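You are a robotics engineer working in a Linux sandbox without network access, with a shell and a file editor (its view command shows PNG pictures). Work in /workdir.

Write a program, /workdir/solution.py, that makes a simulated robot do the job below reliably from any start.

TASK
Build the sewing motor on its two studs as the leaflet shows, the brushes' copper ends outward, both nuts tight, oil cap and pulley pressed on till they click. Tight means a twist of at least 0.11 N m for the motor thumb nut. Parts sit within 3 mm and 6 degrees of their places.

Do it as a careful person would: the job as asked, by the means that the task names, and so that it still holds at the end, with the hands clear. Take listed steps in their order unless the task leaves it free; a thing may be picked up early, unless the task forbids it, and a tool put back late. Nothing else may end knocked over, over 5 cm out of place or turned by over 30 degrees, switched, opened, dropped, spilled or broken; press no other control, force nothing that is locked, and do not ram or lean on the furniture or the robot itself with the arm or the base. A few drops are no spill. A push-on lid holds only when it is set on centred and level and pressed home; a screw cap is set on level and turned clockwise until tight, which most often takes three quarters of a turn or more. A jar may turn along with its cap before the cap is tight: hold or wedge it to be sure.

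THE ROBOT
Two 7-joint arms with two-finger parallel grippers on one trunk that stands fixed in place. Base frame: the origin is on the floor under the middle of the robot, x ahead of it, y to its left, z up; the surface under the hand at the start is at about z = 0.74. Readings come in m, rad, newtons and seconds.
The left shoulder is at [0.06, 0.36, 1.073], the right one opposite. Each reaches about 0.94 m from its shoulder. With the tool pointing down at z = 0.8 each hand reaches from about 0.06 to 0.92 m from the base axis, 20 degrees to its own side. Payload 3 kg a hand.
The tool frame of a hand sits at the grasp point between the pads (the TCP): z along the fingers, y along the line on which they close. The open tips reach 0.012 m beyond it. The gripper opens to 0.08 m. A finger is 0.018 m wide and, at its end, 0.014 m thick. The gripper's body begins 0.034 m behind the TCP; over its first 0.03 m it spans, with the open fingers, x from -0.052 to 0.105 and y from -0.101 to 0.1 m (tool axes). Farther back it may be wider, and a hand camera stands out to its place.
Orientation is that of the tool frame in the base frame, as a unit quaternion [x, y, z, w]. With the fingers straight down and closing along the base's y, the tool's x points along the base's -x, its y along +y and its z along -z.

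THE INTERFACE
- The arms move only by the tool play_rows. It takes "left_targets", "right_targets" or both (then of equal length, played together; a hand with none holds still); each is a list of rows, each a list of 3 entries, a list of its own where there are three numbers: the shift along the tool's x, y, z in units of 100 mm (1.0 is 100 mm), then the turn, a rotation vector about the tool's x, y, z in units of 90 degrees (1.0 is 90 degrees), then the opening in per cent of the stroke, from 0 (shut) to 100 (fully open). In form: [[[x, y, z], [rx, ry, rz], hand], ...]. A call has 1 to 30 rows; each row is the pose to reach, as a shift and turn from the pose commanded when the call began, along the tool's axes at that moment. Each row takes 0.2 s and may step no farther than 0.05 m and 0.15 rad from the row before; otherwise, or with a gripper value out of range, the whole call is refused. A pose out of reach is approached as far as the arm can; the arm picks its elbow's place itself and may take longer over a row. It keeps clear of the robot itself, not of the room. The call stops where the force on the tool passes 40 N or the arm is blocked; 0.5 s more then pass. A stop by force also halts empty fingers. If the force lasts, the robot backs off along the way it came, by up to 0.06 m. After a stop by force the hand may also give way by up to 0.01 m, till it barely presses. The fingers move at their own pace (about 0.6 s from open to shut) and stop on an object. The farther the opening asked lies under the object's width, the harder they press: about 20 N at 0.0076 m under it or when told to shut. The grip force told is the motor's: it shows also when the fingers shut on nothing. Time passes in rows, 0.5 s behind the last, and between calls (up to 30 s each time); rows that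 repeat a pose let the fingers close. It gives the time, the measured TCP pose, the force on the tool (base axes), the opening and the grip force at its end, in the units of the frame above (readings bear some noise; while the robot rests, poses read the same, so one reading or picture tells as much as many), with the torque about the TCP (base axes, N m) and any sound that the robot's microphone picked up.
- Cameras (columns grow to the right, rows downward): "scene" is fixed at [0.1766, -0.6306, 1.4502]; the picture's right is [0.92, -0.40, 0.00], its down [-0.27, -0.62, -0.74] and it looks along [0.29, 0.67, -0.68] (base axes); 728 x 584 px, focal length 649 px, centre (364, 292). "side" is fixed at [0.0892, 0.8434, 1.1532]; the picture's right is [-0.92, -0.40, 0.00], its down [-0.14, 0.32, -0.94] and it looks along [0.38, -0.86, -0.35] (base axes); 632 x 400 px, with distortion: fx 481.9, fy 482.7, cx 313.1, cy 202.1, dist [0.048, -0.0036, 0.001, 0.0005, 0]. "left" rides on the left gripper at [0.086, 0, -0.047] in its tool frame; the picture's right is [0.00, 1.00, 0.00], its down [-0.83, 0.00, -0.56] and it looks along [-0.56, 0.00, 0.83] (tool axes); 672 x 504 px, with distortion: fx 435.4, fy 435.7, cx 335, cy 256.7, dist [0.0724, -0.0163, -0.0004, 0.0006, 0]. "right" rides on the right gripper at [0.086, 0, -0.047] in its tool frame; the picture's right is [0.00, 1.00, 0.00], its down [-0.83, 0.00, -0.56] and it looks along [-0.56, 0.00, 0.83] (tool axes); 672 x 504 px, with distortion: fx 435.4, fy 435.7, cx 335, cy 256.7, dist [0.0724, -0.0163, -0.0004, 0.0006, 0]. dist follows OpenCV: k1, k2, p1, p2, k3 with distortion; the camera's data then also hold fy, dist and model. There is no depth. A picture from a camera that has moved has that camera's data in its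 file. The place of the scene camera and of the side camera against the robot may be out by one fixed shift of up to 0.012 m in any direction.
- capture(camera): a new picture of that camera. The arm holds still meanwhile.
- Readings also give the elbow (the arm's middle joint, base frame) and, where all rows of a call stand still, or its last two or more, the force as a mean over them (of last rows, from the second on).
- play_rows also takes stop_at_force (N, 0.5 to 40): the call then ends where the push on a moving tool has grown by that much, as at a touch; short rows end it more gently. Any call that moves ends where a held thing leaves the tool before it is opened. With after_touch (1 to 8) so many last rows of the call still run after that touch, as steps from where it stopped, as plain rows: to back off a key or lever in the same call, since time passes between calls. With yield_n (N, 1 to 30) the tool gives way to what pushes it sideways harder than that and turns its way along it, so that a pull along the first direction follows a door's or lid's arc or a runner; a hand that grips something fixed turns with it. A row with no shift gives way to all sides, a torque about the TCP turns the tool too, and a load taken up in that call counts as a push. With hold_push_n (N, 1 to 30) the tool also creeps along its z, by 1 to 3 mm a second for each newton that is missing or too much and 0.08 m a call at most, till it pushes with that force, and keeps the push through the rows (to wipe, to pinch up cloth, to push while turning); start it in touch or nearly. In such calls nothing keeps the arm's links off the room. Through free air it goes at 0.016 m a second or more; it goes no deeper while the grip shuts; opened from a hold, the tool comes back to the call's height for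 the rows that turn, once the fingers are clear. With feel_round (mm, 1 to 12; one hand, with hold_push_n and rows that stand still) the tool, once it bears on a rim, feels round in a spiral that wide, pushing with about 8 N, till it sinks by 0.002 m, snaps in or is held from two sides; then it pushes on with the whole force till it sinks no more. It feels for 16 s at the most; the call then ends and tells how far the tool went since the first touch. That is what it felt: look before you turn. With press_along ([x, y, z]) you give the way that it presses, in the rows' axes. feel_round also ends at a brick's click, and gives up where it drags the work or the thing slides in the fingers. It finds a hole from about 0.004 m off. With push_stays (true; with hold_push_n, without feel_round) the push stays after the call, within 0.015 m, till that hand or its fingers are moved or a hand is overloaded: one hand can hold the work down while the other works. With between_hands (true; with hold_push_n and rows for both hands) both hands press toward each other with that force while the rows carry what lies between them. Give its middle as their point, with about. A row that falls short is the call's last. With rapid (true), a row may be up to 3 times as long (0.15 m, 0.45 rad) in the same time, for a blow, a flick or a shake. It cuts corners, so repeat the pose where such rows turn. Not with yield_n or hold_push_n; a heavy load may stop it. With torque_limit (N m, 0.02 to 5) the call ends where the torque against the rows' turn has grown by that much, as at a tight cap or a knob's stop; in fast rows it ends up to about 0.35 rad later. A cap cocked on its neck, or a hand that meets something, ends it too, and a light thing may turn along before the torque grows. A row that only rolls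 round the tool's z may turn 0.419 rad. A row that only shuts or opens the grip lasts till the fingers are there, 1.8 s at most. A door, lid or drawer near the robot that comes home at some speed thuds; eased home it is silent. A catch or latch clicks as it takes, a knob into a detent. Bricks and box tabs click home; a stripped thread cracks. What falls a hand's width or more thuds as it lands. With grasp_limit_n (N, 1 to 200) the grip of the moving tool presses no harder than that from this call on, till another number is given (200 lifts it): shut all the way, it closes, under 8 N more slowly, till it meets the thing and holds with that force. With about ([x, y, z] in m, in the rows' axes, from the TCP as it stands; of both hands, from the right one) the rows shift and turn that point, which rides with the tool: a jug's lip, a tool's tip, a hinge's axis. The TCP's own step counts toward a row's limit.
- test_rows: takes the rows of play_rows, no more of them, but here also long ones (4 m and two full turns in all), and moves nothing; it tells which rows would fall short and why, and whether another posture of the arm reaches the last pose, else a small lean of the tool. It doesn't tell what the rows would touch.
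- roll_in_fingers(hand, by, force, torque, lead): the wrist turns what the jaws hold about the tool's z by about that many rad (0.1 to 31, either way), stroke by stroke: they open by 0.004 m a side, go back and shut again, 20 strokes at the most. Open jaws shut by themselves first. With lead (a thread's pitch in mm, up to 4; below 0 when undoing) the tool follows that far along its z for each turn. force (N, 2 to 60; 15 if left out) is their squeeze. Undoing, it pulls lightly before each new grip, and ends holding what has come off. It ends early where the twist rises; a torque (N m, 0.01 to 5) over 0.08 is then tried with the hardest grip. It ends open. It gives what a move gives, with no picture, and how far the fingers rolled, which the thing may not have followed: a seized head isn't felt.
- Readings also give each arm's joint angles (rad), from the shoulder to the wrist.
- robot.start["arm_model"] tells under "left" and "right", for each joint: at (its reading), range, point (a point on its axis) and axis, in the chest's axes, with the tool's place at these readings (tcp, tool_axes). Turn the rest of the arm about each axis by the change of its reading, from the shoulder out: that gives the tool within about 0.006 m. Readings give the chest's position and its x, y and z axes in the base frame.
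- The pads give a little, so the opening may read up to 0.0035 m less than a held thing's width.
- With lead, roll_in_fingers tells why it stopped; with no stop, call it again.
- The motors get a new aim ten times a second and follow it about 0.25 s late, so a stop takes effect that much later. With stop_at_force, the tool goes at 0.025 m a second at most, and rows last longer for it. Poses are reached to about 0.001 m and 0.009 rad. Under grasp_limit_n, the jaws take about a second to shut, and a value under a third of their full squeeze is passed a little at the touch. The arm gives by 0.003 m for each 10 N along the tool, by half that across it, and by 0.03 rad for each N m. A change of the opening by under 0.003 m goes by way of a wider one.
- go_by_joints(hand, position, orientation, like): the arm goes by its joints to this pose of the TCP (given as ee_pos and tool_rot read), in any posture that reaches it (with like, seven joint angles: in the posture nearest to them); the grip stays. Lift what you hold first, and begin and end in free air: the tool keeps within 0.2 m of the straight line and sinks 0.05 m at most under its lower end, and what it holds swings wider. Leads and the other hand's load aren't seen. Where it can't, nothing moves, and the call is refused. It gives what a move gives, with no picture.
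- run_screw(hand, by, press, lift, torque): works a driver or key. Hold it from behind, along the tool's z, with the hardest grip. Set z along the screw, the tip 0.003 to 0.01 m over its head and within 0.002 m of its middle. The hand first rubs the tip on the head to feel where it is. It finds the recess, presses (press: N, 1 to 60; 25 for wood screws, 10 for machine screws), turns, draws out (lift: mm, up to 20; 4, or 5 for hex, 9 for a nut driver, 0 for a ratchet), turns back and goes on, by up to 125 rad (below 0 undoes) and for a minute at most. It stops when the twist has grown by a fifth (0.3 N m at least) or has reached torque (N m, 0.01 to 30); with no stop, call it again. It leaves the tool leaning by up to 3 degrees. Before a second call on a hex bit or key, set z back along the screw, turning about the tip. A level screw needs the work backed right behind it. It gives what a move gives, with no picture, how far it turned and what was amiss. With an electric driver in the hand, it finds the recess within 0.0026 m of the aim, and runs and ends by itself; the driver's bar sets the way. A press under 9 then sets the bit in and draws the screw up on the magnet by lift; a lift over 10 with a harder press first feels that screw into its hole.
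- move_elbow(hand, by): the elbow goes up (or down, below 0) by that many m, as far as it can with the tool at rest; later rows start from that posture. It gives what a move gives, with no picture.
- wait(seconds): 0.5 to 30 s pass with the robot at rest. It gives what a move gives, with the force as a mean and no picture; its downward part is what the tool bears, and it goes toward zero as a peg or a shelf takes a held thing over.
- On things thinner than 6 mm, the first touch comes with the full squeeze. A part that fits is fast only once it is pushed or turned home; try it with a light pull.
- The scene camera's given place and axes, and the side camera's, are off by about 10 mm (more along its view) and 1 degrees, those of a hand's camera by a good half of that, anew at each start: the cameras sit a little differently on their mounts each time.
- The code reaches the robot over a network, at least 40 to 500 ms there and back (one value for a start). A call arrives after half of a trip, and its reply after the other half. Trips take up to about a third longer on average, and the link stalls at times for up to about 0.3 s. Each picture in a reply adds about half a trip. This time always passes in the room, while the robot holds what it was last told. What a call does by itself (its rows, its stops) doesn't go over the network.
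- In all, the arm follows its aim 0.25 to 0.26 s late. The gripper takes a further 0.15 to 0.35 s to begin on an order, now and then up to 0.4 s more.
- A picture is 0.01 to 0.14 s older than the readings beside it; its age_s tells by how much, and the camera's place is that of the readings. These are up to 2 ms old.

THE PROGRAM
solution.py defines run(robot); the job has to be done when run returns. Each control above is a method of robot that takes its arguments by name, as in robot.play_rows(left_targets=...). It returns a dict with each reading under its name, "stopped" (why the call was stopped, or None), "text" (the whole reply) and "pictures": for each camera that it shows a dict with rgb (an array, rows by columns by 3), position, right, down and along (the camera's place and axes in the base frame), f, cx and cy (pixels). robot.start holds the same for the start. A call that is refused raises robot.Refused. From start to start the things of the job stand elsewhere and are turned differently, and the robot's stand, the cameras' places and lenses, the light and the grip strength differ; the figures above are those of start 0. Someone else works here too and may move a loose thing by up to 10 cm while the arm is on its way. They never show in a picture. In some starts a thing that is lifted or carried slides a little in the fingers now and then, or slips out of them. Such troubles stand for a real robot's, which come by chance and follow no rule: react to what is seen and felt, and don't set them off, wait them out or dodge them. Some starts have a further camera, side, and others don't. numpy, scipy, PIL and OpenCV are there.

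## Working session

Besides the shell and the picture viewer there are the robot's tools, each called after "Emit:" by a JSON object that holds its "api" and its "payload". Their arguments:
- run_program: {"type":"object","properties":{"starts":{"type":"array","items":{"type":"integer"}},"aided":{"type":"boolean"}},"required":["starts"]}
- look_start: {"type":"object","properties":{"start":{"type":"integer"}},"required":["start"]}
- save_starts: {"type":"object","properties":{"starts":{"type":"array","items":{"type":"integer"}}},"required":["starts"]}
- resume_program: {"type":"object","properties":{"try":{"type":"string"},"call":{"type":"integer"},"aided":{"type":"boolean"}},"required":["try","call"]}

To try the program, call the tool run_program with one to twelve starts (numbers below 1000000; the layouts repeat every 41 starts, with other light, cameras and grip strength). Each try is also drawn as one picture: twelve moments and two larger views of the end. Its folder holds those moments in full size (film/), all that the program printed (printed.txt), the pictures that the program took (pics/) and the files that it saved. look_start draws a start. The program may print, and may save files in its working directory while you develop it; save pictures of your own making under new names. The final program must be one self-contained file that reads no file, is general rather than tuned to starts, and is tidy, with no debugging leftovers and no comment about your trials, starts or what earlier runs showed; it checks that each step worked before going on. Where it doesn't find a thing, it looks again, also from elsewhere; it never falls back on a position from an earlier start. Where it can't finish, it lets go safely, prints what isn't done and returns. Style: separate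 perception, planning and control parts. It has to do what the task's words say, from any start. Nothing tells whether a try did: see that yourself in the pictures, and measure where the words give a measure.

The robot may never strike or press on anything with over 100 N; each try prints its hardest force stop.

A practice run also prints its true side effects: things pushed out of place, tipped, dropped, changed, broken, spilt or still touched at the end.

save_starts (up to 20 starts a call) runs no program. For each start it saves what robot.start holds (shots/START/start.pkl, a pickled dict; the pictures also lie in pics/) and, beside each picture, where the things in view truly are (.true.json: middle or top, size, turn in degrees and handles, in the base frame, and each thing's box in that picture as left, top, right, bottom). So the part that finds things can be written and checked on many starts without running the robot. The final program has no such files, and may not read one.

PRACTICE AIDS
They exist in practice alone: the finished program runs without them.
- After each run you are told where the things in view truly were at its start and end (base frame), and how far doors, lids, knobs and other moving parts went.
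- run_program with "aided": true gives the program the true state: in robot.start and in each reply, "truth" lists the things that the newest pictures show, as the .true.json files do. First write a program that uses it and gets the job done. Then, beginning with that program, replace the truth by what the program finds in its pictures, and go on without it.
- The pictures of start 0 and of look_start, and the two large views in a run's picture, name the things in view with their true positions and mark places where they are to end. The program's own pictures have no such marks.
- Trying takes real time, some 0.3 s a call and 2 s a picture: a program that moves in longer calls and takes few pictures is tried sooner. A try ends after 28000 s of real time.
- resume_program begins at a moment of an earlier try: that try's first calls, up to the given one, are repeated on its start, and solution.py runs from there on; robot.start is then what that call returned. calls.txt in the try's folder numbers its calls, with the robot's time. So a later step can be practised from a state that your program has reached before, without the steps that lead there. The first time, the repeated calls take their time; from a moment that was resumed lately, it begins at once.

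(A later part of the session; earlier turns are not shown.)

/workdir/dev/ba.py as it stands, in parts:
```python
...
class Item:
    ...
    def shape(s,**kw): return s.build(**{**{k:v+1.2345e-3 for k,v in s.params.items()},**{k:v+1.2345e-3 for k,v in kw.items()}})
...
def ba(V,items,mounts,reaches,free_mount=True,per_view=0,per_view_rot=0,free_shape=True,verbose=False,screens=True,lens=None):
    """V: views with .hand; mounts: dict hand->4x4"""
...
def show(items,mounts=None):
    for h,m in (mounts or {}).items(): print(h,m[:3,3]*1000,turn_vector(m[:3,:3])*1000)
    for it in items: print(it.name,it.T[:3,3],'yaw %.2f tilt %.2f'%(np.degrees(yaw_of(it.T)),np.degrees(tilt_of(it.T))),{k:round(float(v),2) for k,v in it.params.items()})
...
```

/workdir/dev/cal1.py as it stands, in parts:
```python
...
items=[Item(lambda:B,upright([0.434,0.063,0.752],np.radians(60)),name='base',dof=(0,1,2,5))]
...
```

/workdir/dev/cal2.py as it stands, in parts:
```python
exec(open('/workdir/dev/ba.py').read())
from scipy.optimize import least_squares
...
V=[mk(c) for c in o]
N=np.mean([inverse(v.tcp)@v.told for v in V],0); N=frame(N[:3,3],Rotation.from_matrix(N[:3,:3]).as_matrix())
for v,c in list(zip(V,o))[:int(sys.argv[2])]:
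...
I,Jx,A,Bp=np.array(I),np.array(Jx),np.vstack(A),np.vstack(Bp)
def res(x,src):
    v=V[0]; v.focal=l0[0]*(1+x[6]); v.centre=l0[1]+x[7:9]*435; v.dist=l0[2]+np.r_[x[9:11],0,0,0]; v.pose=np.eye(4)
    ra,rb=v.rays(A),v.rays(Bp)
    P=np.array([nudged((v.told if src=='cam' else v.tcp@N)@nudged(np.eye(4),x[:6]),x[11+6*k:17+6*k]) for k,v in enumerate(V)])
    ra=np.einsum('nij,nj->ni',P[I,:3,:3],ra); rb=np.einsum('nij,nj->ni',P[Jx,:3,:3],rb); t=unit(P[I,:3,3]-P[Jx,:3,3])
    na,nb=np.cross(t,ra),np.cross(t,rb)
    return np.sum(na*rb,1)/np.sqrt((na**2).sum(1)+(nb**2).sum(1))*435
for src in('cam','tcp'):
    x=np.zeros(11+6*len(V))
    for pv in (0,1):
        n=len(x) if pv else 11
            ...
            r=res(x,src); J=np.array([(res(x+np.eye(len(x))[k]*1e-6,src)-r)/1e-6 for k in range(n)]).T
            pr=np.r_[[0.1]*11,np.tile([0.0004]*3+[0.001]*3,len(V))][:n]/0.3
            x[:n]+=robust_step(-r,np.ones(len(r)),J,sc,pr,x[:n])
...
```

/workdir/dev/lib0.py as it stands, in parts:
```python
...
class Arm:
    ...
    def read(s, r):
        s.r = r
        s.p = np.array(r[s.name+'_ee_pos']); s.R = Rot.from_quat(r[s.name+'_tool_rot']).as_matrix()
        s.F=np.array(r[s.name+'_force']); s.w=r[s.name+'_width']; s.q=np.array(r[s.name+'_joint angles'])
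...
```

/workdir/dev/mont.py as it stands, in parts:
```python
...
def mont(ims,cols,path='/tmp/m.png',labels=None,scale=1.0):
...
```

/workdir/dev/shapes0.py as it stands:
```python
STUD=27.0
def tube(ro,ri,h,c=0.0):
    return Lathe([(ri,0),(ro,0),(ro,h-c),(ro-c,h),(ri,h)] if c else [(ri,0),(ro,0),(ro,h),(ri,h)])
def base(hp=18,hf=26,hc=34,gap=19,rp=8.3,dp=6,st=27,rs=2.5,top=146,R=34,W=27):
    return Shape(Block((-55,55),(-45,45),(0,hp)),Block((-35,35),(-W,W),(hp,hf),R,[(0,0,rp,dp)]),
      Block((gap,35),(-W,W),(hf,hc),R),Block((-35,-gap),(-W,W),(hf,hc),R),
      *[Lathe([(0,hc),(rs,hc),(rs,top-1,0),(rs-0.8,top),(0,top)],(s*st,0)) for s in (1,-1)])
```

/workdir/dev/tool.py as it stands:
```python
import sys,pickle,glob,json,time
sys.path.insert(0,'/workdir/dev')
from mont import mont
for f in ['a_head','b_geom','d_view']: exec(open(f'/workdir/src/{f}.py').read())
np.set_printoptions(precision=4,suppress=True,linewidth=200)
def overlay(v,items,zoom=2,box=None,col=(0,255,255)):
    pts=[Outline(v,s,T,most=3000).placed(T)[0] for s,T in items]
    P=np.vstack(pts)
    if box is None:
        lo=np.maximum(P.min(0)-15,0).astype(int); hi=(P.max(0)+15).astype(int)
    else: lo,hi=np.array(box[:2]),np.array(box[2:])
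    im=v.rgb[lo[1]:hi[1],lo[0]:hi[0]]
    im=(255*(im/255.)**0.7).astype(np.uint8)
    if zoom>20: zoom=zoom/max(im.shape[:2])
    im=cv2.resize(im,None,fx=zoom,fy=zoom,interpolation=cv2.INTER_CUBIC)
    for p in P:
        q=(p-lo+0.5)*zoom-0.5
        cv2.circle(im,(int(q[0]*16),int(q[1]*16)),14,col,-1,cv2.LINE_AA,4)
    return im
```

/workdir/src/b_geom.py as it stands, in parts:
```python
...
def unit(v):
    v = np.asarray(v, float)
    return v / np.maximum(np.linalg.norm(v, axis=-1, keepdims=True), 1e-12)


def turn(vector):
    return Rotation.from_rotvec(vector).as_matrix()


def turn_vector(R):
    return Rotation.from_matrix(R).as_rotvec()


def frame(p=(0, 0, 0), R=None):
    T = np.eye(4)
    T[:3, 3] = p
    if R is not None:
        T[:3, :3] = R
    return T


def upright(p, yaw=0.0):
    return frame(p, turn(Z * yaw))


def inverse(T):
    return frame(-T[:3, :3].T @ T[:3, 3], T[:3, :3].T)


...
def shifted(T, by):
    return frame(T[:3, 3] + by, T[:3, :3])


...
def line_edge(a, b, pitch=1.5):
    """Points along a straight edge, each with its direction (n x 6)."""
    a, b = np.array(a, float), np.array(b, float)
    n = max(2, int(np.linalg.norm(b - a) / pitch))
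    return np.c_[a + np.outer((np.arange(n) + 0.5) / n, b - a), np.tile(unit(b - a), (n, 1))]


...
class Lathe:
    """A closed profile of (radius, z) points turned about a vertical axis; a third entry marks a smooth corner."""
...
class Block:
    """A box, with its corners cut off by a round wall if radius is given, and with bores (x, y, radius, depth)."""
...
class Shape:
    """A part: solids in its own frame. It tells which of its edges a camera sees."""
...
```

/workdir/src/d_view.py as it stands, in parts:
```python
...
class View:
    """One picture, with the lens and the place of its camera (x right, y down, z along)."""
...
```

```bash
cd /workdir; python3 - <<'E'
s=open('dev/cal2.py').read()
s=s.replace("(v.told if src=='cam' else v.tcp@N)","src_pose(v,src)")
s=s.replace("def res(x,src):","""def fk(q,m):
    T=frame(m['tcp'],np.array(m['tool_axes']).T)
    for k in range(6,-1,-1):
        R=turn(unit(m['axis'][k])*(q[k]-m['at'][k])); p=np.array(m['point'][k]); T=frame(p-R@p,R)@T
    return shifted(T,[0,0,1.073])
am=pickle.load(open('/workdir/shots/0/start.pkl','rb'))['arm_model']['left']
for v,c in zip(V,o):
    v.fk=fk(c['r']['left_joint angles'],am); v.cmd=frame(*c['cmd'])
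print('fk-tcp',np.std([(v.fk-v.tcp)[:3,3] for v in V],0)*1000,np.mean([(v.fk-v.tcp)[:3,3] for v in V],0)*1000,'fk-cam',np.std([(v.fk@N-v.told)[:3,3] for v in V],0)*1000,'cmd-tcp',np.std([(v.cmd-v.tcp)[:3,3] for v in V],0)*1000,'cmd-cam',np.std([(v.cmd@N-v.told)[:3,3] for v in V],0)*1000)
print('rot fk-tcp',np.std([turn_vector(v.fk[:3,:3]@v.tcp[:3,:3].T) for v in V],0)*1000,'fk-cam',np.std([turn_vector((v.fk@N)[:3,:3]@v.told[:3,:3].T) for v in V],0)*1000,'tcp-cam',np.std([turn_vector((v.tcp@N)[:3,:3]@v.told[:3,:3].T) for v in V],0)*1000)
def src_pose(v,src):
    if src=='cam': return v.told
    if src=='tcp': return v.tcp@N
    if src=='fk': return v.fk@N
    R=(v.told@inverse(N))[:3,:3]
    if src=='mix': return frame(v.tcp[:3,3],R)@N
    if src=='avg':
        R=Rotation.from_matrix(np.array([R,v.tcp[:3,:3]])).mean().as_matrix()
        return frame((v.tcp[:3,3]+(v.told@inverse(N))[:3,3])/2,R)@N
def res(x,src):""")
s=s.replace("for src in('cam','tcp'):\n    x=np.zeros(11+","for src in('cam','tcp','mix','avg','fk'):\n    x=np.zeros(11+").replace("for pv in (0,1):","for pv in (0,):").replace("[0.1]*11","[0.1]*6+[1e-7]*5")
open('dev/cal2.py','w').write(s)
E
time timeout 250 python3 dev/cal2.py runs/008_start0 0
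```

```text
318 60461
fk-tcp [0.3684 0.4915 0.4838] [-0.1213 -0.0045 -0.0836] fk-cam [0.4113 0.5747 0.4538] cmd-tcp [0.3974 0.5999 0.5392] cmd-cam [0.4304 0.7723 0.6669]
rot fk-tcp [0.7257 1.3171 1.5802] fk-cam [0.8537 0.965  1.3625] tcp-cam [0.8884 0.7615 0.7255]
cam [-5.3587 -0.6228  4.4178  4.6934 -5.5958  2.0975 -0.     -0.     -0.     -0.     -0.    ] 0.2242675831283918 sd [0. 0. 0. 0. 0. 0.]
tcp [-5.1755  0.492   4.9098  4.5219 -5.4229  0.7446 -0.     -0.     -0.     -0.     -0.    ] 0.2826548411662815 sd [0. 0. 0. 0. 0. 0.]
mix [-5.1245  0.5474  3.9969  4.7329 -5.4034  0.8066 -0.     -0.     -0.     -0.     -0.    ] 0.17588486653377922 sd [0. 0. 0. 0. 0. 0.]
avg [-5.278  -0.0753  4.6257  4.5571 -5.502   1.3383 -0.     -0.     -0.     -0.     -0.    ] 0.22005056794991665 sd [0. 0. 0. 0. 0. 0.]
fk [-4.919   2.0055  5.5088  9.468  -5.6132  2.4515  0.      0.      0.      0.      0.    ] 0.6192096053256624 sd [0. 0. 0. 0. 0. 0.]
real	0m17.425s
user	0m26.624s
sys	0m0.647s
```

```bash
cd /workdir; python3 - <<'E'
s=open('dev/ba.py').read()
s=s[:s.index("def mk(")]+'''NOM=frame([0.086,0,-0.047],Rotation.from_matrix(np.array([[0,1,0],[-0.8273,0,-0.5618],[-0.5618,0,0.8273]]).T).as_matrix())
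def mk(c,hand=None):
    v=View(c); v.hand=hand or c['hand']; v.tool=frame(c['tcp'][0],v.told[:3,:3]@NOM[:3,:3].T); v.tcp=frame(*c['tcp']); v.told=v.tool@NOM; v.pose=v.told; return v
'''
open('dev/ba.py','w').write(s)
s=open('dev/cal2.py').read()
s=s.replace("N=np.mean([inverse(v.tcp)@v.told for v in V],0); N=frame(N[:3,3],Rotation.from_matrix(N[:3,:3]).as_matrix())","N=NOM; print(np.mean([turn_vector(v.tcp[:3,:3].T@v.tool[:3,:3]) for v in V],0)*1000)").replace("('cam','tcp','mix','avg','fk')","('mix','avg')").replace("for pv in (0,):","for pv in (0,1):").replace("[0.0004]*3+[0.001]*3","[0.0001]*3+[0.0005]*3")
open('dev/cal2.py','w').write(s)
s=open('dev/cal1.py').read()
s=s[:s.index("mounts=")]+'''mounts={'left':frame([-0.0051,0.0004,0.0034],turn([0.0047,-0.0054,0.001])),'right':frame([0.0014,-0.002,0.003],turn([0,-0.002,0.009]))}
print(ba(V,items,mounts,[8,6,5,4,3,3,3,2,2,2],screens=False));show(items,mounts)
print(ba(V,items,mounts,[3,2,2,2],per_view=0.00001,per_view_rot=0.0001,screens=False)); show(items,mounts)
print((np.array([v.off for v in V])*1000).round(2).T[3:])
mont([overlay(v,[(it.shape(),it.T) for it in items[:1]],900) for v in [V[4],V[6]]],2)
'''
open('dev/cal1.py','w').write(s)
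E
python3 dev/cal2.py runs/008_start0 0 > /tmp/a.txt & python3 dev/cal1.py; wait; cat /tmp/a.txt
```

```text
0.41549941448108074
left [-5.6575 -0.2359  1.7502] [ 4.8432 -4.5    -0.6653]
right [ 1.5434 -1.395  -1.1662] [-0.6274 -1.6925  7.7327]
base [0.4339 0.0629 0.7534] yaw 60.35 tilt 0.00 {}
wick [0.3789 0.2274 0.7574] yaw 0.00 tilt 0.00 {}
wick [ 0.3794 -0.148   0.758 ] yaw -0.00 tilt 0.00 {}
washer [ 0.4602 -0.1572  0.7607] yaw -0.00 tilt 0.00 {}
sl [ 0.3793 -0.2066  0.756 ] yaw 0.00 tilt 0.00 {}
sl [ 0.3797 -0.2719  0.756 ] yaw 0.00 tilt 0.00 {}
disc [0.515  0.297  0.7519] yaw 0.00 tilt 0.00 {}
0.39228075126008044
left [-5.6784 -0.2933  1.732 ] [ 4.7641 -4.4453 -0.3717]
right [ 1.5645 -1.4559 -1.0895] [-0.7405 -1.7834  8.0617]
base [0.4339 0.0629 0.7533] yaw 60.31 tilt 0.00 {}
wick [0.379  0.2274 0.7574] yaw 0.00 tilt 0.00 {}
wick [ 0.3794 -0.148   0.7579] yaw -0.00 tilt 0.00 {}
washer [ 0.4602 -0.1572  0.7606] yaw -0.00 tilt 0.00 {}
sl [ 0.3793 -0.2059  0.756 ] yaw 0.00 tilt 0.00 {}
sl [ 0.3797 -0.2718  0.756 ] yaw 0.00 tilt 0.00 {}
disc [0.5151 0.297  0.7519] yaw 0.00 tilt 0.00 {}
[[-0.34 -0.08  0.16  0.05  0.01  0.09  0.1   0.17 -0.04  0.16 -0.09  0.02 -0.02  0.02]
 [-0.11  0.06 -0.09 -0.03  0.1   0.08 -0.08 -0.05  0.04  0.12 -0.09  0.14 -0.07  0.05]
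 [-0.19 -0.22  0.08  0.03  0.07  0.16  0.06  0.15 -0.09  0.11 -0.22 -0.12  0.05  0.02]]
[ 0.3989  0.2633 -1.9873]
318 60461
fk-tcp [0.3684 0.4915 0.4838] [-0.1213 -0.0045 -0.0836] fk-cam [0.3652 0.4139 0.4273] cmd-tcp [0.3974 0.5999 0.5392] cmd-cam [0.4094 0.6036 0.6023]
rot fk-tcp [0.7257 1.3171 1.5802] fk-cam [0.7682 0.8844 1.3268] tcp-cam [0.8916 0.8726 0.7458]
mix [-5.308  -0.1989  4.6045  4.7329 -5.4034  0.8066 -0.     -0.     -0.     -0.     -0.    ] 0.17588488793722346 sd [0. 0. 0. 0. 0. 0.]
mix [-5.2636  0.0958  4.9555  5.5438 -5.2526 -0.0852  0.     -0.     -0.     -0.     -0.    ] 0.12454212524074566 sd [0.0471 0.0379 0.0741 0.1987 0.2873 0.2181]
avg [-5.4121 -0.2147  5.0512  4.7415 -5.0223 -0.1708 -0.     -0.     -0.     -0.     -0.    ] 0.21635115902318577 sd [0. 0. 0. 0. 0. 0.]
avg [-5.3392  0.0172  5.2579  5.2918 -4.8527 -1.1657  0.     -0.     -0.     -0.     -0.    ] 0.12334903981123121 sd [0.047  0.0473 0.0716 0.3317 0.3863 0.3611]
```

View /tmp/m.png

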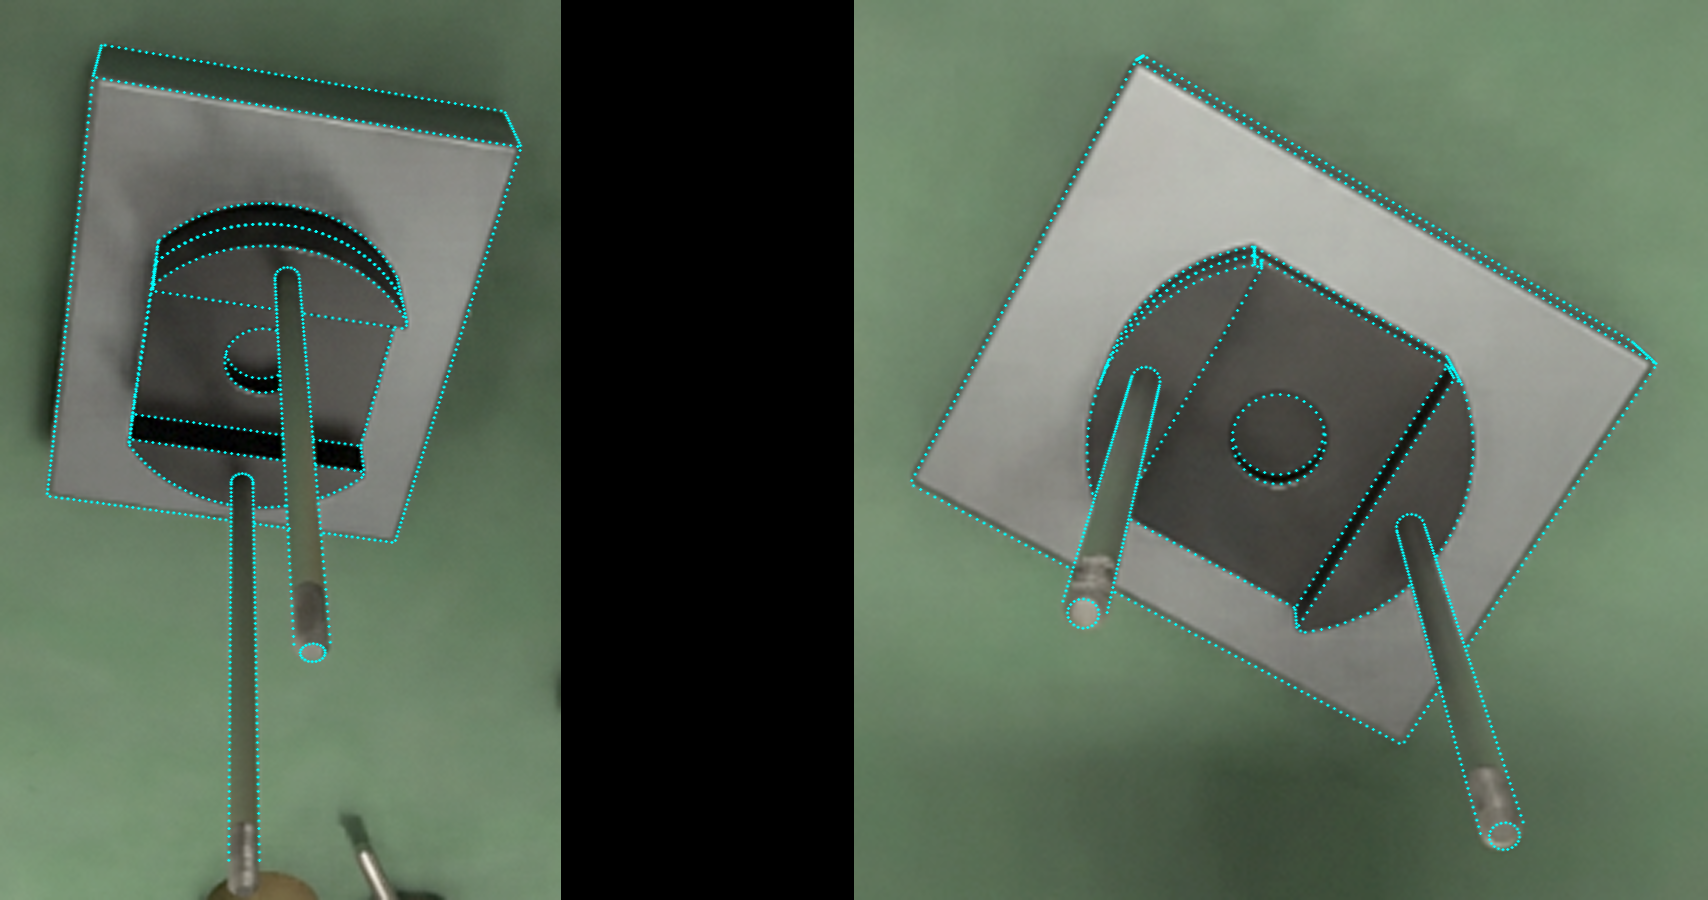

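```bash
cd /workdir; python3 -c "
exec(open('dev/ba.py').read())
o=pickle.load(open('runs/007_start0/looks.pkl','rb')); o6=pickle.load(open('runs/006_start0/looks.pkl','rb')); o5=pickle.load(open('runs/005_start0/looks.pkl','rb'))
def z(im,x0,x1,y0=410,y1=504,k=5):
    im=(255*(im[y0:y1,x0:x1]/255.)**0.55).astype(np.uint8); im=cv2.resize(im,None,fx=k,fy=k,interpolation=cv2.INTER_CUBIC)
    for x in range(x0,x1):
        if x%20==0: cv2.putText(im,str(x),(int((x-x0+.5)*k),12),0,0.4,(255,0,0)); im[:20,int((x-x0+.5)*k)]=(255,0,0)
    for y in range(y0,y1):
        if y%20==0: cv2.putText(im,str(y),(0,int((y-y0+.5)*k)),0,0.4,(255,0,0)); im[int((y-y0+.5)*k),:20]=(255,0,0)
    return im
mont([z(o5['base_t']['rgb'],20,190),z(o5['base_t']['rgb'],502,672),z(o6['base_tip']['rgb'],200,370),z(o6['base_tip']['rgb'],380,550)],2)
"
```

```text
(no output)
```

View /tmp/m.png

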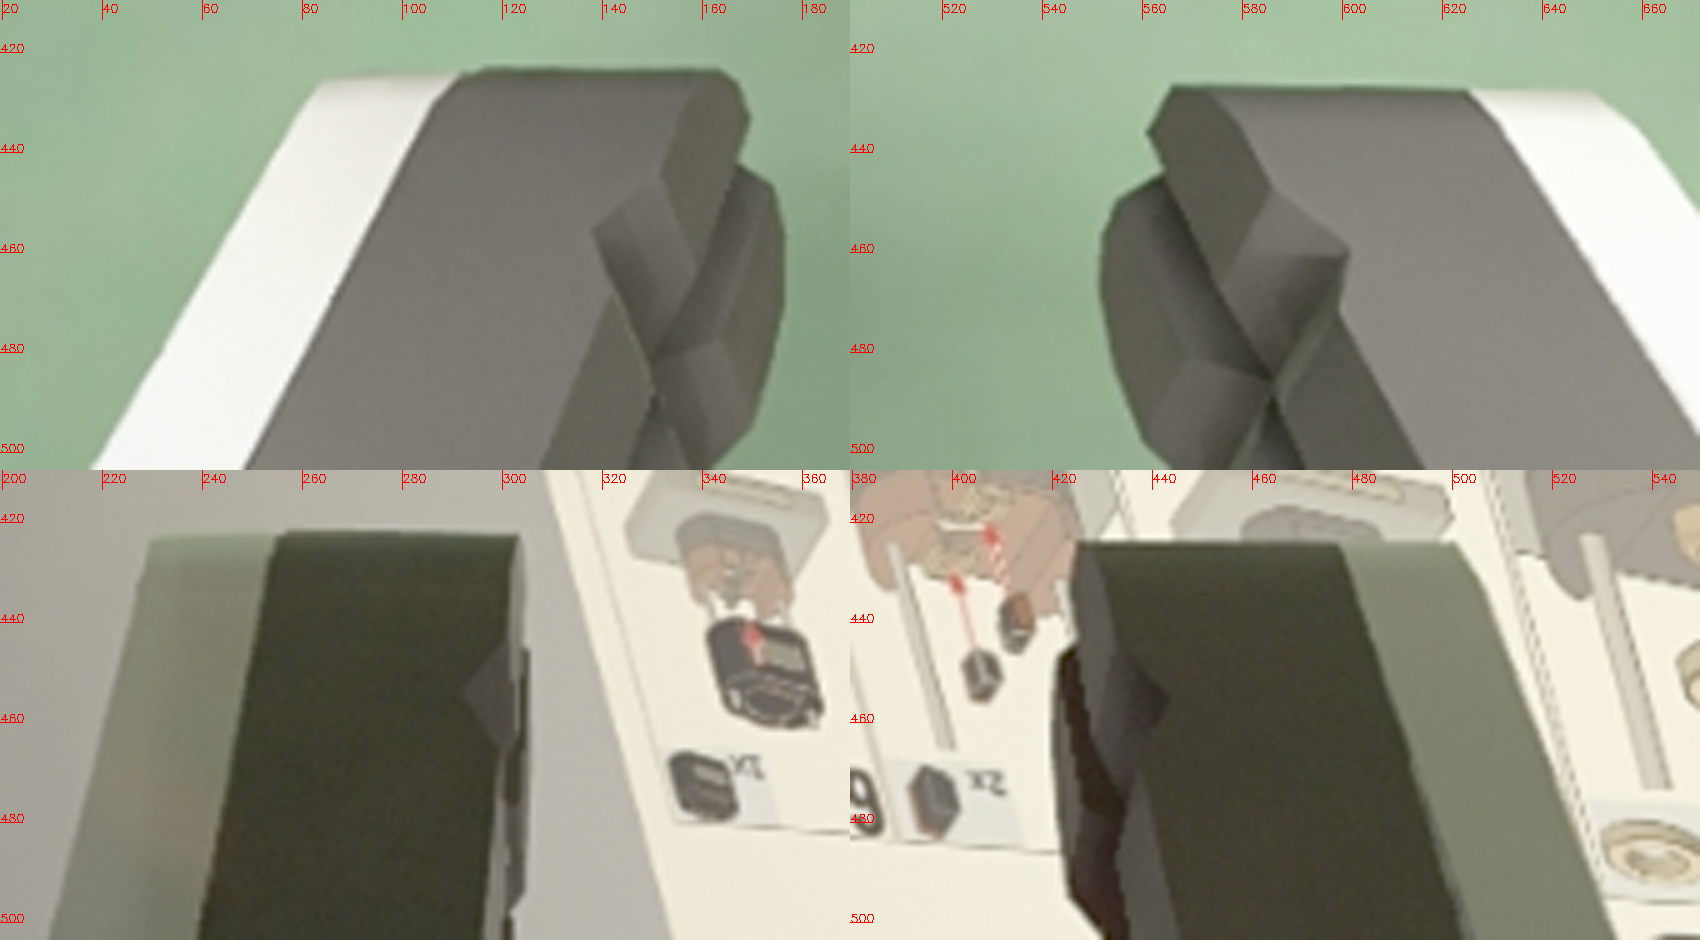

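```bash
cd /workdir; cat >> dev/shapes0.py <<'E'
class Lines:
    def __init__(s,*ls): s.e=[line_edge(a,b,0.4) for a,b in ls]
    def edges(s,eye): return s.e
    def inside(s,P): return np.zeros(len(P),bool)
def fingers(w,xs=8.8,yb=9.5,yo=14.5,zt=11.4,xo=8.8,sb=0.0,so=0.0):
    h=w/2; L=[]
    for s in (1,-1):
        L+=[([8,s*(h+2),zt],[8,s*(h+8),zt]),([xs,s*(h+yb+sb),-2],[xs,s*(h+yb),8]),([xo,s*(h+yo+so),-2],[xo,s*(h+yo),8])]
    return Shape(Lines(*L))
def base2(lx=55,ly=45,hp=20,hf=30,hc=40,gap=19.3,rp=8.5,dp=6,st=27,rs=2.5,top=146,R=34,W=27,z0=0.3):
    return Shape(Block((-lx,lx),(-ly,ly),(z0,hp)),Block((-35,35),(-W,W),(hp,hf),R,[(0,0,rp,dp)]),
      Block((gap,35),(-W,W),(hf,hc),R),Block((-35,-gap),(-W,W),(hf,hc),R),
      *[Lathe([(0,hc),(rs,hc),(rs,top-1.2,0),(rs-0.8,top),(0,top)],(s*st,0)) for s in (1,-1)])
E
cat > dev/cal3.py <<'E'
exec(open('/workdir/dev/ba.py').read()); exec(open('/workdir/dev/shapes0.py').read())
o=pickle.load(open('/workdir/runs/007_start0/looks.pkl','rb')); o6=pickle.load(open('runs/006_start0/looks.pkl','rb')); o5=pickle.load(open('runs/005_start0/looks.pkl','rb'))
mounts={'left':frame([-0.00528,0.0,0.0047],turn([0.0052,-0.0053,0.0004]))}
def fv(c,h):
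    v=View(c); v.hand=h; v.told=NOM; return v
for name,cs,w in (('open',[o[0],o[6],o[2],o5['base_t']],79.9),('30',[o6['base_tip'],o6['base_f']],24.0)):
    it=Item(lambda **k:fingers(w,**k),np.eye(4),dict(yb=9.5,yo=14.5,zt=11.4,sb=0,so=0),dof=(1,),name=name)
    V=[fv(c,'left') for c in cs]
    print(ba(V,[it],mounts,[5,5,5,4,3,2,2],free_mount=False)); show([it])
V=[mk(c) for c in o[:7]]+[mk(o5[k],'left') for k in ('base_t','base_o')]
for k in('base_f','base_tip'): o6[k]['tcp']=o6[k]['L']; V.append(mk(o6[k],'left'))
for v in V: v.usable[420:]=0
items=[Item(base2,upright([0.434,0.063,0.752],np.radians(60.2)),dict(lx=55,ly=45,hp=20,hf=30,hc=40,gap=19.3,rp=8.5,dp=6,st=27,rs=2.5,top=146,R=34,W=27,z0=0.3),name='base')]
wk=lambda ro=14,ri=8.5,h=7:Shape(tube(ro,ri,h))
items+=[Item(wk,upright([0.38,y,0.758]),dict(ro=14,ri=8.5,h=7),dof=(0,1),name='wick') for y in (0.226,-0.146)]
print(ba(V,items,mounts,[5,4,4,3,3,2,2,2],free_mount=False,screens=False)); show(items)
E
python3 dev/cal3.py
```

```text
0.13897261438275357
open [-0.      0.0001 -0.    ] yaw 0.00 tilt 0.00 {'yb': 9.45, 'yo': 14.22, 'zt': 10.5, 'sb': 0.02, 'so': 0.07}
0.18790781255739403
30 [-0.      0.0002 -0.    ] yaw 0.00 tilt 0.00 {'yb': 9.64, 'yo': 14.42, 'zt': 10.58, 'sb': 0.05, 'so': 0.09}
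0.4606963118237254
base [0.434  0.0632 0.752 ] yaw 60.21 tilt 0.00 {'lx': 54.28, 'ly': 44.28, 'hp': 21.6, 'hf': 31.59, 'hc': 41.76, 'gap': 19.19, 'rp': 8.52, 'dp': 6.11, 'st': 26.48, 'rs': 2.39, 'top': 145.94, 'R': 33.81, 'W': 26.77, 'z0': 0.13}
wick [0.38  0.226 0.758] yaw 0.00 tilt 0.00 {'ro': 13.81, 'ri': 8.43, 'h': 6.63}
wick [ 0.3799 -0.146   0.758 ] yaw -0.00 tilt 0.00 {'ro': 13.85, 'ri': 8.59, 'h': 7.02}
```

```bash
cd /workdir; cat >> dev/shapes0.py <<'E'
def plate(R=34,W=27,hf=4,h=16,gap=19,rb=9,rh=3.2,st=26.5,xi=3.3,xo=5.3,hh=8,y0=11.5,y1=25.5,y2=27,y3=10):
    s=[Block((-35,35),(-W,W),(0,hf),R,[(0,0,rb,hf)])]
    for k in (1,-1):
        s+=[Block(sorted((k*gap,k*35)),(-W,W),(hf,h),R,[(k*st,0,rh,h)])]
        s+=[Block(sorted((j*xi,j*xo)),sorted((k*y0,k*y2)),(hf,hh)) for j in(1,-1)]
        s+=[Block((-xi,xi),sorted((k*y1,k*y2)),(hf,hh)),Block((-xi,xi),sorted((k*y3,k*y0)),(hf,hh))]
    return Shape(*s)
def field(R=33.5,W=27,h=44,rb=18,rh=3.2,st=26.5):
    return Shape(Block((-35,35),(-W,W),(0,h),R,[(0,0,rb,h),(st,0,rh,h),(-st,0,rh,h)]))
def shield(R=34,W=27,h=25,t=7,gap=21,rb=8.5,rh=3.2,st=26.5):
    return Shape(Block((-35,35),(-W,W),(h-t,h),R,[(0,0,rb,t),(st,0,rh,t),(-st,0,rh,t)]),Block((gap,35),(-W,W),(0,h-t),R),Block((-35,-gap),(-W,W),(0,h-t),R))
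def armature(rs=3,z1=12,z2=18,z3=30,z4=37,z5=68,z6=76,z7=79,rc=7.5,rb=17,L=122):
    return Shape(Lathe([(0,0),(1.5,0),(rs,2,0),(rs,z1),(4.5,z1),(rc-1,z2),(rc,z2+1,0),(rc,z3),(14,z3+3,0),(rb,z4),(rb,z5),(14,z6-3,0),(5,z6),(5,z7),(rs,z7),(rs,L-2,0),(1.5,L),(0,L)]))
def brush(w=3,l0=-8,l1=5.5,l2=8,h=12,lc=-5.5): return Shape(Block((-w,w),(l0,lc),(0,h)),Block((-w,w),(lc,l1),(0,h)),Block((-w,w),(l1,l2),(3,h)))
def bush(ro=8,h=14,c=1,ri=3.3,rc=5): return Shape(Lathe([(ri,0),(ro-c,0),(ro,c),(ro,h-c),(ro-c,h),(rc,h),(ri,h-(rc-ri))]))
def cap(ro=17,h=10,c=1,ri=4): return Shape(Lathe([(ro-1,0),(ro,0),(ro,h-c),(ro-c,h),(ri,h),(ri,h-1),(ro-1,h-1)]))
def pulley(ro=11,h=15,c=1,t=3,rg=7): return Shape(Lathe([(0,0),(ro,0),(ro,2),(rg,h/2-1),(rg,h/2+0.1,0),(ro,h-t),(ro,h-c),(ro-c,h),(0,h)]))
def nut(ro=9,h=13,hb=5,ri=2.7,rn=6): return Shape(Lathe([(ri,0),(rn,0),(rn,hb),(ro,hb),(ro,h),(ri,h)]))
def fan(ro=19,t=1.5,rh=6.5,h=9,ri=3.4): return Shape(Lathe([(ri,0),(ro,0),(ro,t),(rh,t),(rh,h),(ri,h)]))
def tub(ro,ri,h,c=0.6): return Shape(tube(ro,ri,h,c))
E
cat > dev/cal4.py <<'E'
exec(open('/workdir/dev/ba.py').read()); exec(open('/workdir/dev/shapes0.py').read())
import inspect
o=pickle.load(open('/workdir/runs/007_start0/looks.pkl','rb')); o5=pickle.load(open('runs/005_start0/looks.pkl','rb'))
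mounts={'left':frame([-0.00528,0.0,0.0047],turn([0.0052,-0.0053,0.0004])),'right':frame([0.0015,-0.0015,0.002],turn([0,-0.002,0.008]))}
B=base2(**{'lx': 54.28, 'ly': 44.28, 'hp': 21.6, 'hf': 31.59, 'hc': 41.76, 'gap': 19.19, 'rp': 8.52, 'dp': 6.11, 'st': 26.48, 'rs': 2.39, 'top': 145.94, 'R': 33.81, 'W': 26.77, 'z0': 0.13})
V=[mk(c) for c in o[7:]]
for v in V: v.usable[420:]=0
items=[Item(lambda:B,upright([0.434,0.0632,0.752],np.radians(60.2)),name='base')]
m={'right':mounts['right']}
print(ba(V,items,m,[5,4,4,3,3,2,2,2],screens=False)); show(items,m); mounts.update(m)
v=View(o[7]); v.hand='right'; v.told=NOM
it=Item(lambda **k:fingers(80.1,**k),np.eye(4),dict(yb=9.5,yo=14.5,zt=10.5),dof=(1,)); ba([v],[it],mounts,[5,5,3,2],free_mount=False); show([it])
names=list(o5); V={n:mk(o5[n],'left' if i<11 else 'right') for i,n in enumerate(names)}
for v in V.values(): v.usable[420:]=0; v.pose=v.told@mounts[v.hand]
pickle.dump(mounts,open('/tmp/m0.pkl','wb'))
def P(f,*skip): return {k:p.default for k,p in inspect.signature(f).parameters.items() if k not in skip}
d=np.radians
J=[('plate',plate,upright([0.414,0.423,0.752],d(-178)),P(plate),['plate_o','plate_t','field_o']),
('field',field,upright([0.341,0.341,0.752],d(170)),P(field),['field_o','field_t']),
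('arm',armature,frame([0.466,0.376,0.769],turn(Z*d(1))@turn(X*d(90))),P(armature,'L'),['arm_o','arm_t','brush_o']),
('shield',shield,frame([0.309,-0.237,0.761],turn(Y*d(-20))@turn(Z*d(90)))@frame([0,0,-0.0125]),P(shield),['shield_o','shield_t','cap_o']),
('brush',brush,upright([0.587,0.289,0.752],d(24+180)),P(brush,'h'),['brush_o']),
('bush',bush,upright([0.33,0.176,0.752]),P(bush),['bush_o','wick_o','base_t']),
('cap',cap,upright([0.323,-0.142,0.752]),P(cap),['cap_o','shield_o','shield_t']),
('pulley',pulley,upright([0.506,-0.194,0.752]),P(pulley),['pulley_o','washer_o','nut1_o']),
('nut',nut,upright([0.468,-0.237,0.752]),P(nut),['nut1_o','sleeve_o','washer_o']),
('fan',fan,upright([0.46,-0.085,0.758]),P(fan),['fan_o','washer_o']),
('washer',tub,upright([0.46,-0.155,0.761]),dict(ro=8,ri=3.3,h=4),['washer_o','fan_o','pulley_o']),
('sleeve',tub,upright([0.38,-0.21,0.756]),dict(ro=6,ri=3,h=10),['sleeve_o','shield_o','shield_t']),
('disc',lambda ro,ri,h:Shape(tube(ro,ri,h)),upright([0.515,0.296,0.752]),dict(ro=20,ri=3.6,h=14),['arm_o','arm_t','brush_o'])]
ims=[]
for n,f,T,p,vs in J:
    it=Item(f,T,p,dof=(0,1,2,3,4,5) if n=='shield' else (0,1,5),name=n)
    e=ba([V[k] for k in vs],[it],mounts,[12,10,8,6,5,5,4,3,3,2,2],free_mount=False); show([it])
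    ims.append(overlay(V[vs[0]],[(it.shape(),it.T)],400))
mont(ims,5)
E
python3 dev/cal4.py
```

```text
0.41244366519030673
right [2.3236 0.1323 1.717 ] [ 4.0209 -5.1208 11.3527]
base [0.434  0.0627 0.752 ] yaw 60.01 tilt 0.00 {}
 [-0.      0.0002 -0.    ] yaw -0.00 tilt 0.00 {'yb': 8.66, 'yo': 13.43, 'zt': 10.32}
plate [0.4143 0.4238 0.752 ] yaw -178.07 tilt 0.00 {'R': 34.04, 'W': 27.08, 'hf': 2.35, 'h': 15.12, 'gap': 19.06, 'rb': 9.28, 'rh': 2.95, 'st': 26.52, 'xi': 3.79, 'xo': 5.81, 'hh': 5.8, 'y0': 11.21, 'y1': 26.58, 'y2': 26.9, 'y3': 10.46}
field [0.3408 0.3416 0.752 ] yaw 169.45 tilt 0.00 {'R': 33.81, 'W': 26.72, 'h': 41.22, 'rb': 18.26, 'rh': 3.28, 'st': 26.51}
arm [0.4666 0.3759 0.769 ] yaw 0.53 tilt 90.00 {'rs': 3.15, 'z1': 11.61, 'z2': 18.44, 'z3': 30.12, 'z4': 36.69, 'z5': 66.92, 'z6': 74.89, 'z7': 77.9, 'rc': 7.77, 'rb': 16.76}
shield [ 0.3124 -0.237   0.7483] yaw 89.59 tilt 16.23 {'R': 33.65, 'W': 26.5, 'h': 26.35, 't': 6.68, 'gap': 21.93, 'rb': 8.79, 'rh': 3.3, 'st': 26.85}
brush [0.5867 0.2887 0.752 ] yaw -155.46 tilt 0.00 {'w': 2.88, 'l0': -7.78, 'l1': 5.23, 'l2': 7.71, 'lc': -5.16}
bush [0.3302 0.1762 0.752 ] yaw 0.11 tilt 0.00 {'ro': 8.03, 'h': 12.91, 'c': 0.98, 'ri': 3.55, 'rc': 4.96}
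cap [ 0.3237 -0.1418  0.752 ] yaw 0.04 tilt 0.00 {'ro': 16.57, 'h': 10.58, 'c': 0.59, 'ri': 3.92}
pulley [ 0.5051 -0.1889  0.752 ] yaw 0.01 tilt 0.00 {'ro': 11.01, 'h': 15.74, 'c': 1.52, 't': 1.65, 'rg': 6.32}
nut [ 0.4676 -0.2348  0.752 ] yaw 0.01 tilt 0.00 {'ro': 8.8, 'h': 14.02, 'hb': 5.68, 'ri': 2.44, 'rn': 4.05}
fan [ 0.4612 -0.0846  0.758 ] yaw -0.16 tilt 0.00 {'ro': 19.69, 't': 1.51, 'rh': 6.51, 'h': 8.75, 'ri': 3.38}
washer [ 0.4605 -0.1548  0.761 ] yaw -0.08 tilt 0.00 {'ro': 7.99, 'ri': 3.67, 'h': 4.98}
sleeve [ 0.382  -0.2103  0.756 ] yaw 0.01 tilt 0.00 {'ro': 6.09, 'ri': 2.79, 'h': 8.89}
disc [0.5152 0.295  0.752 ] yaw 0.14 tilt 0.00 {'ro': 20.1, 'ri': 3.87, 'h': 13.94}
```

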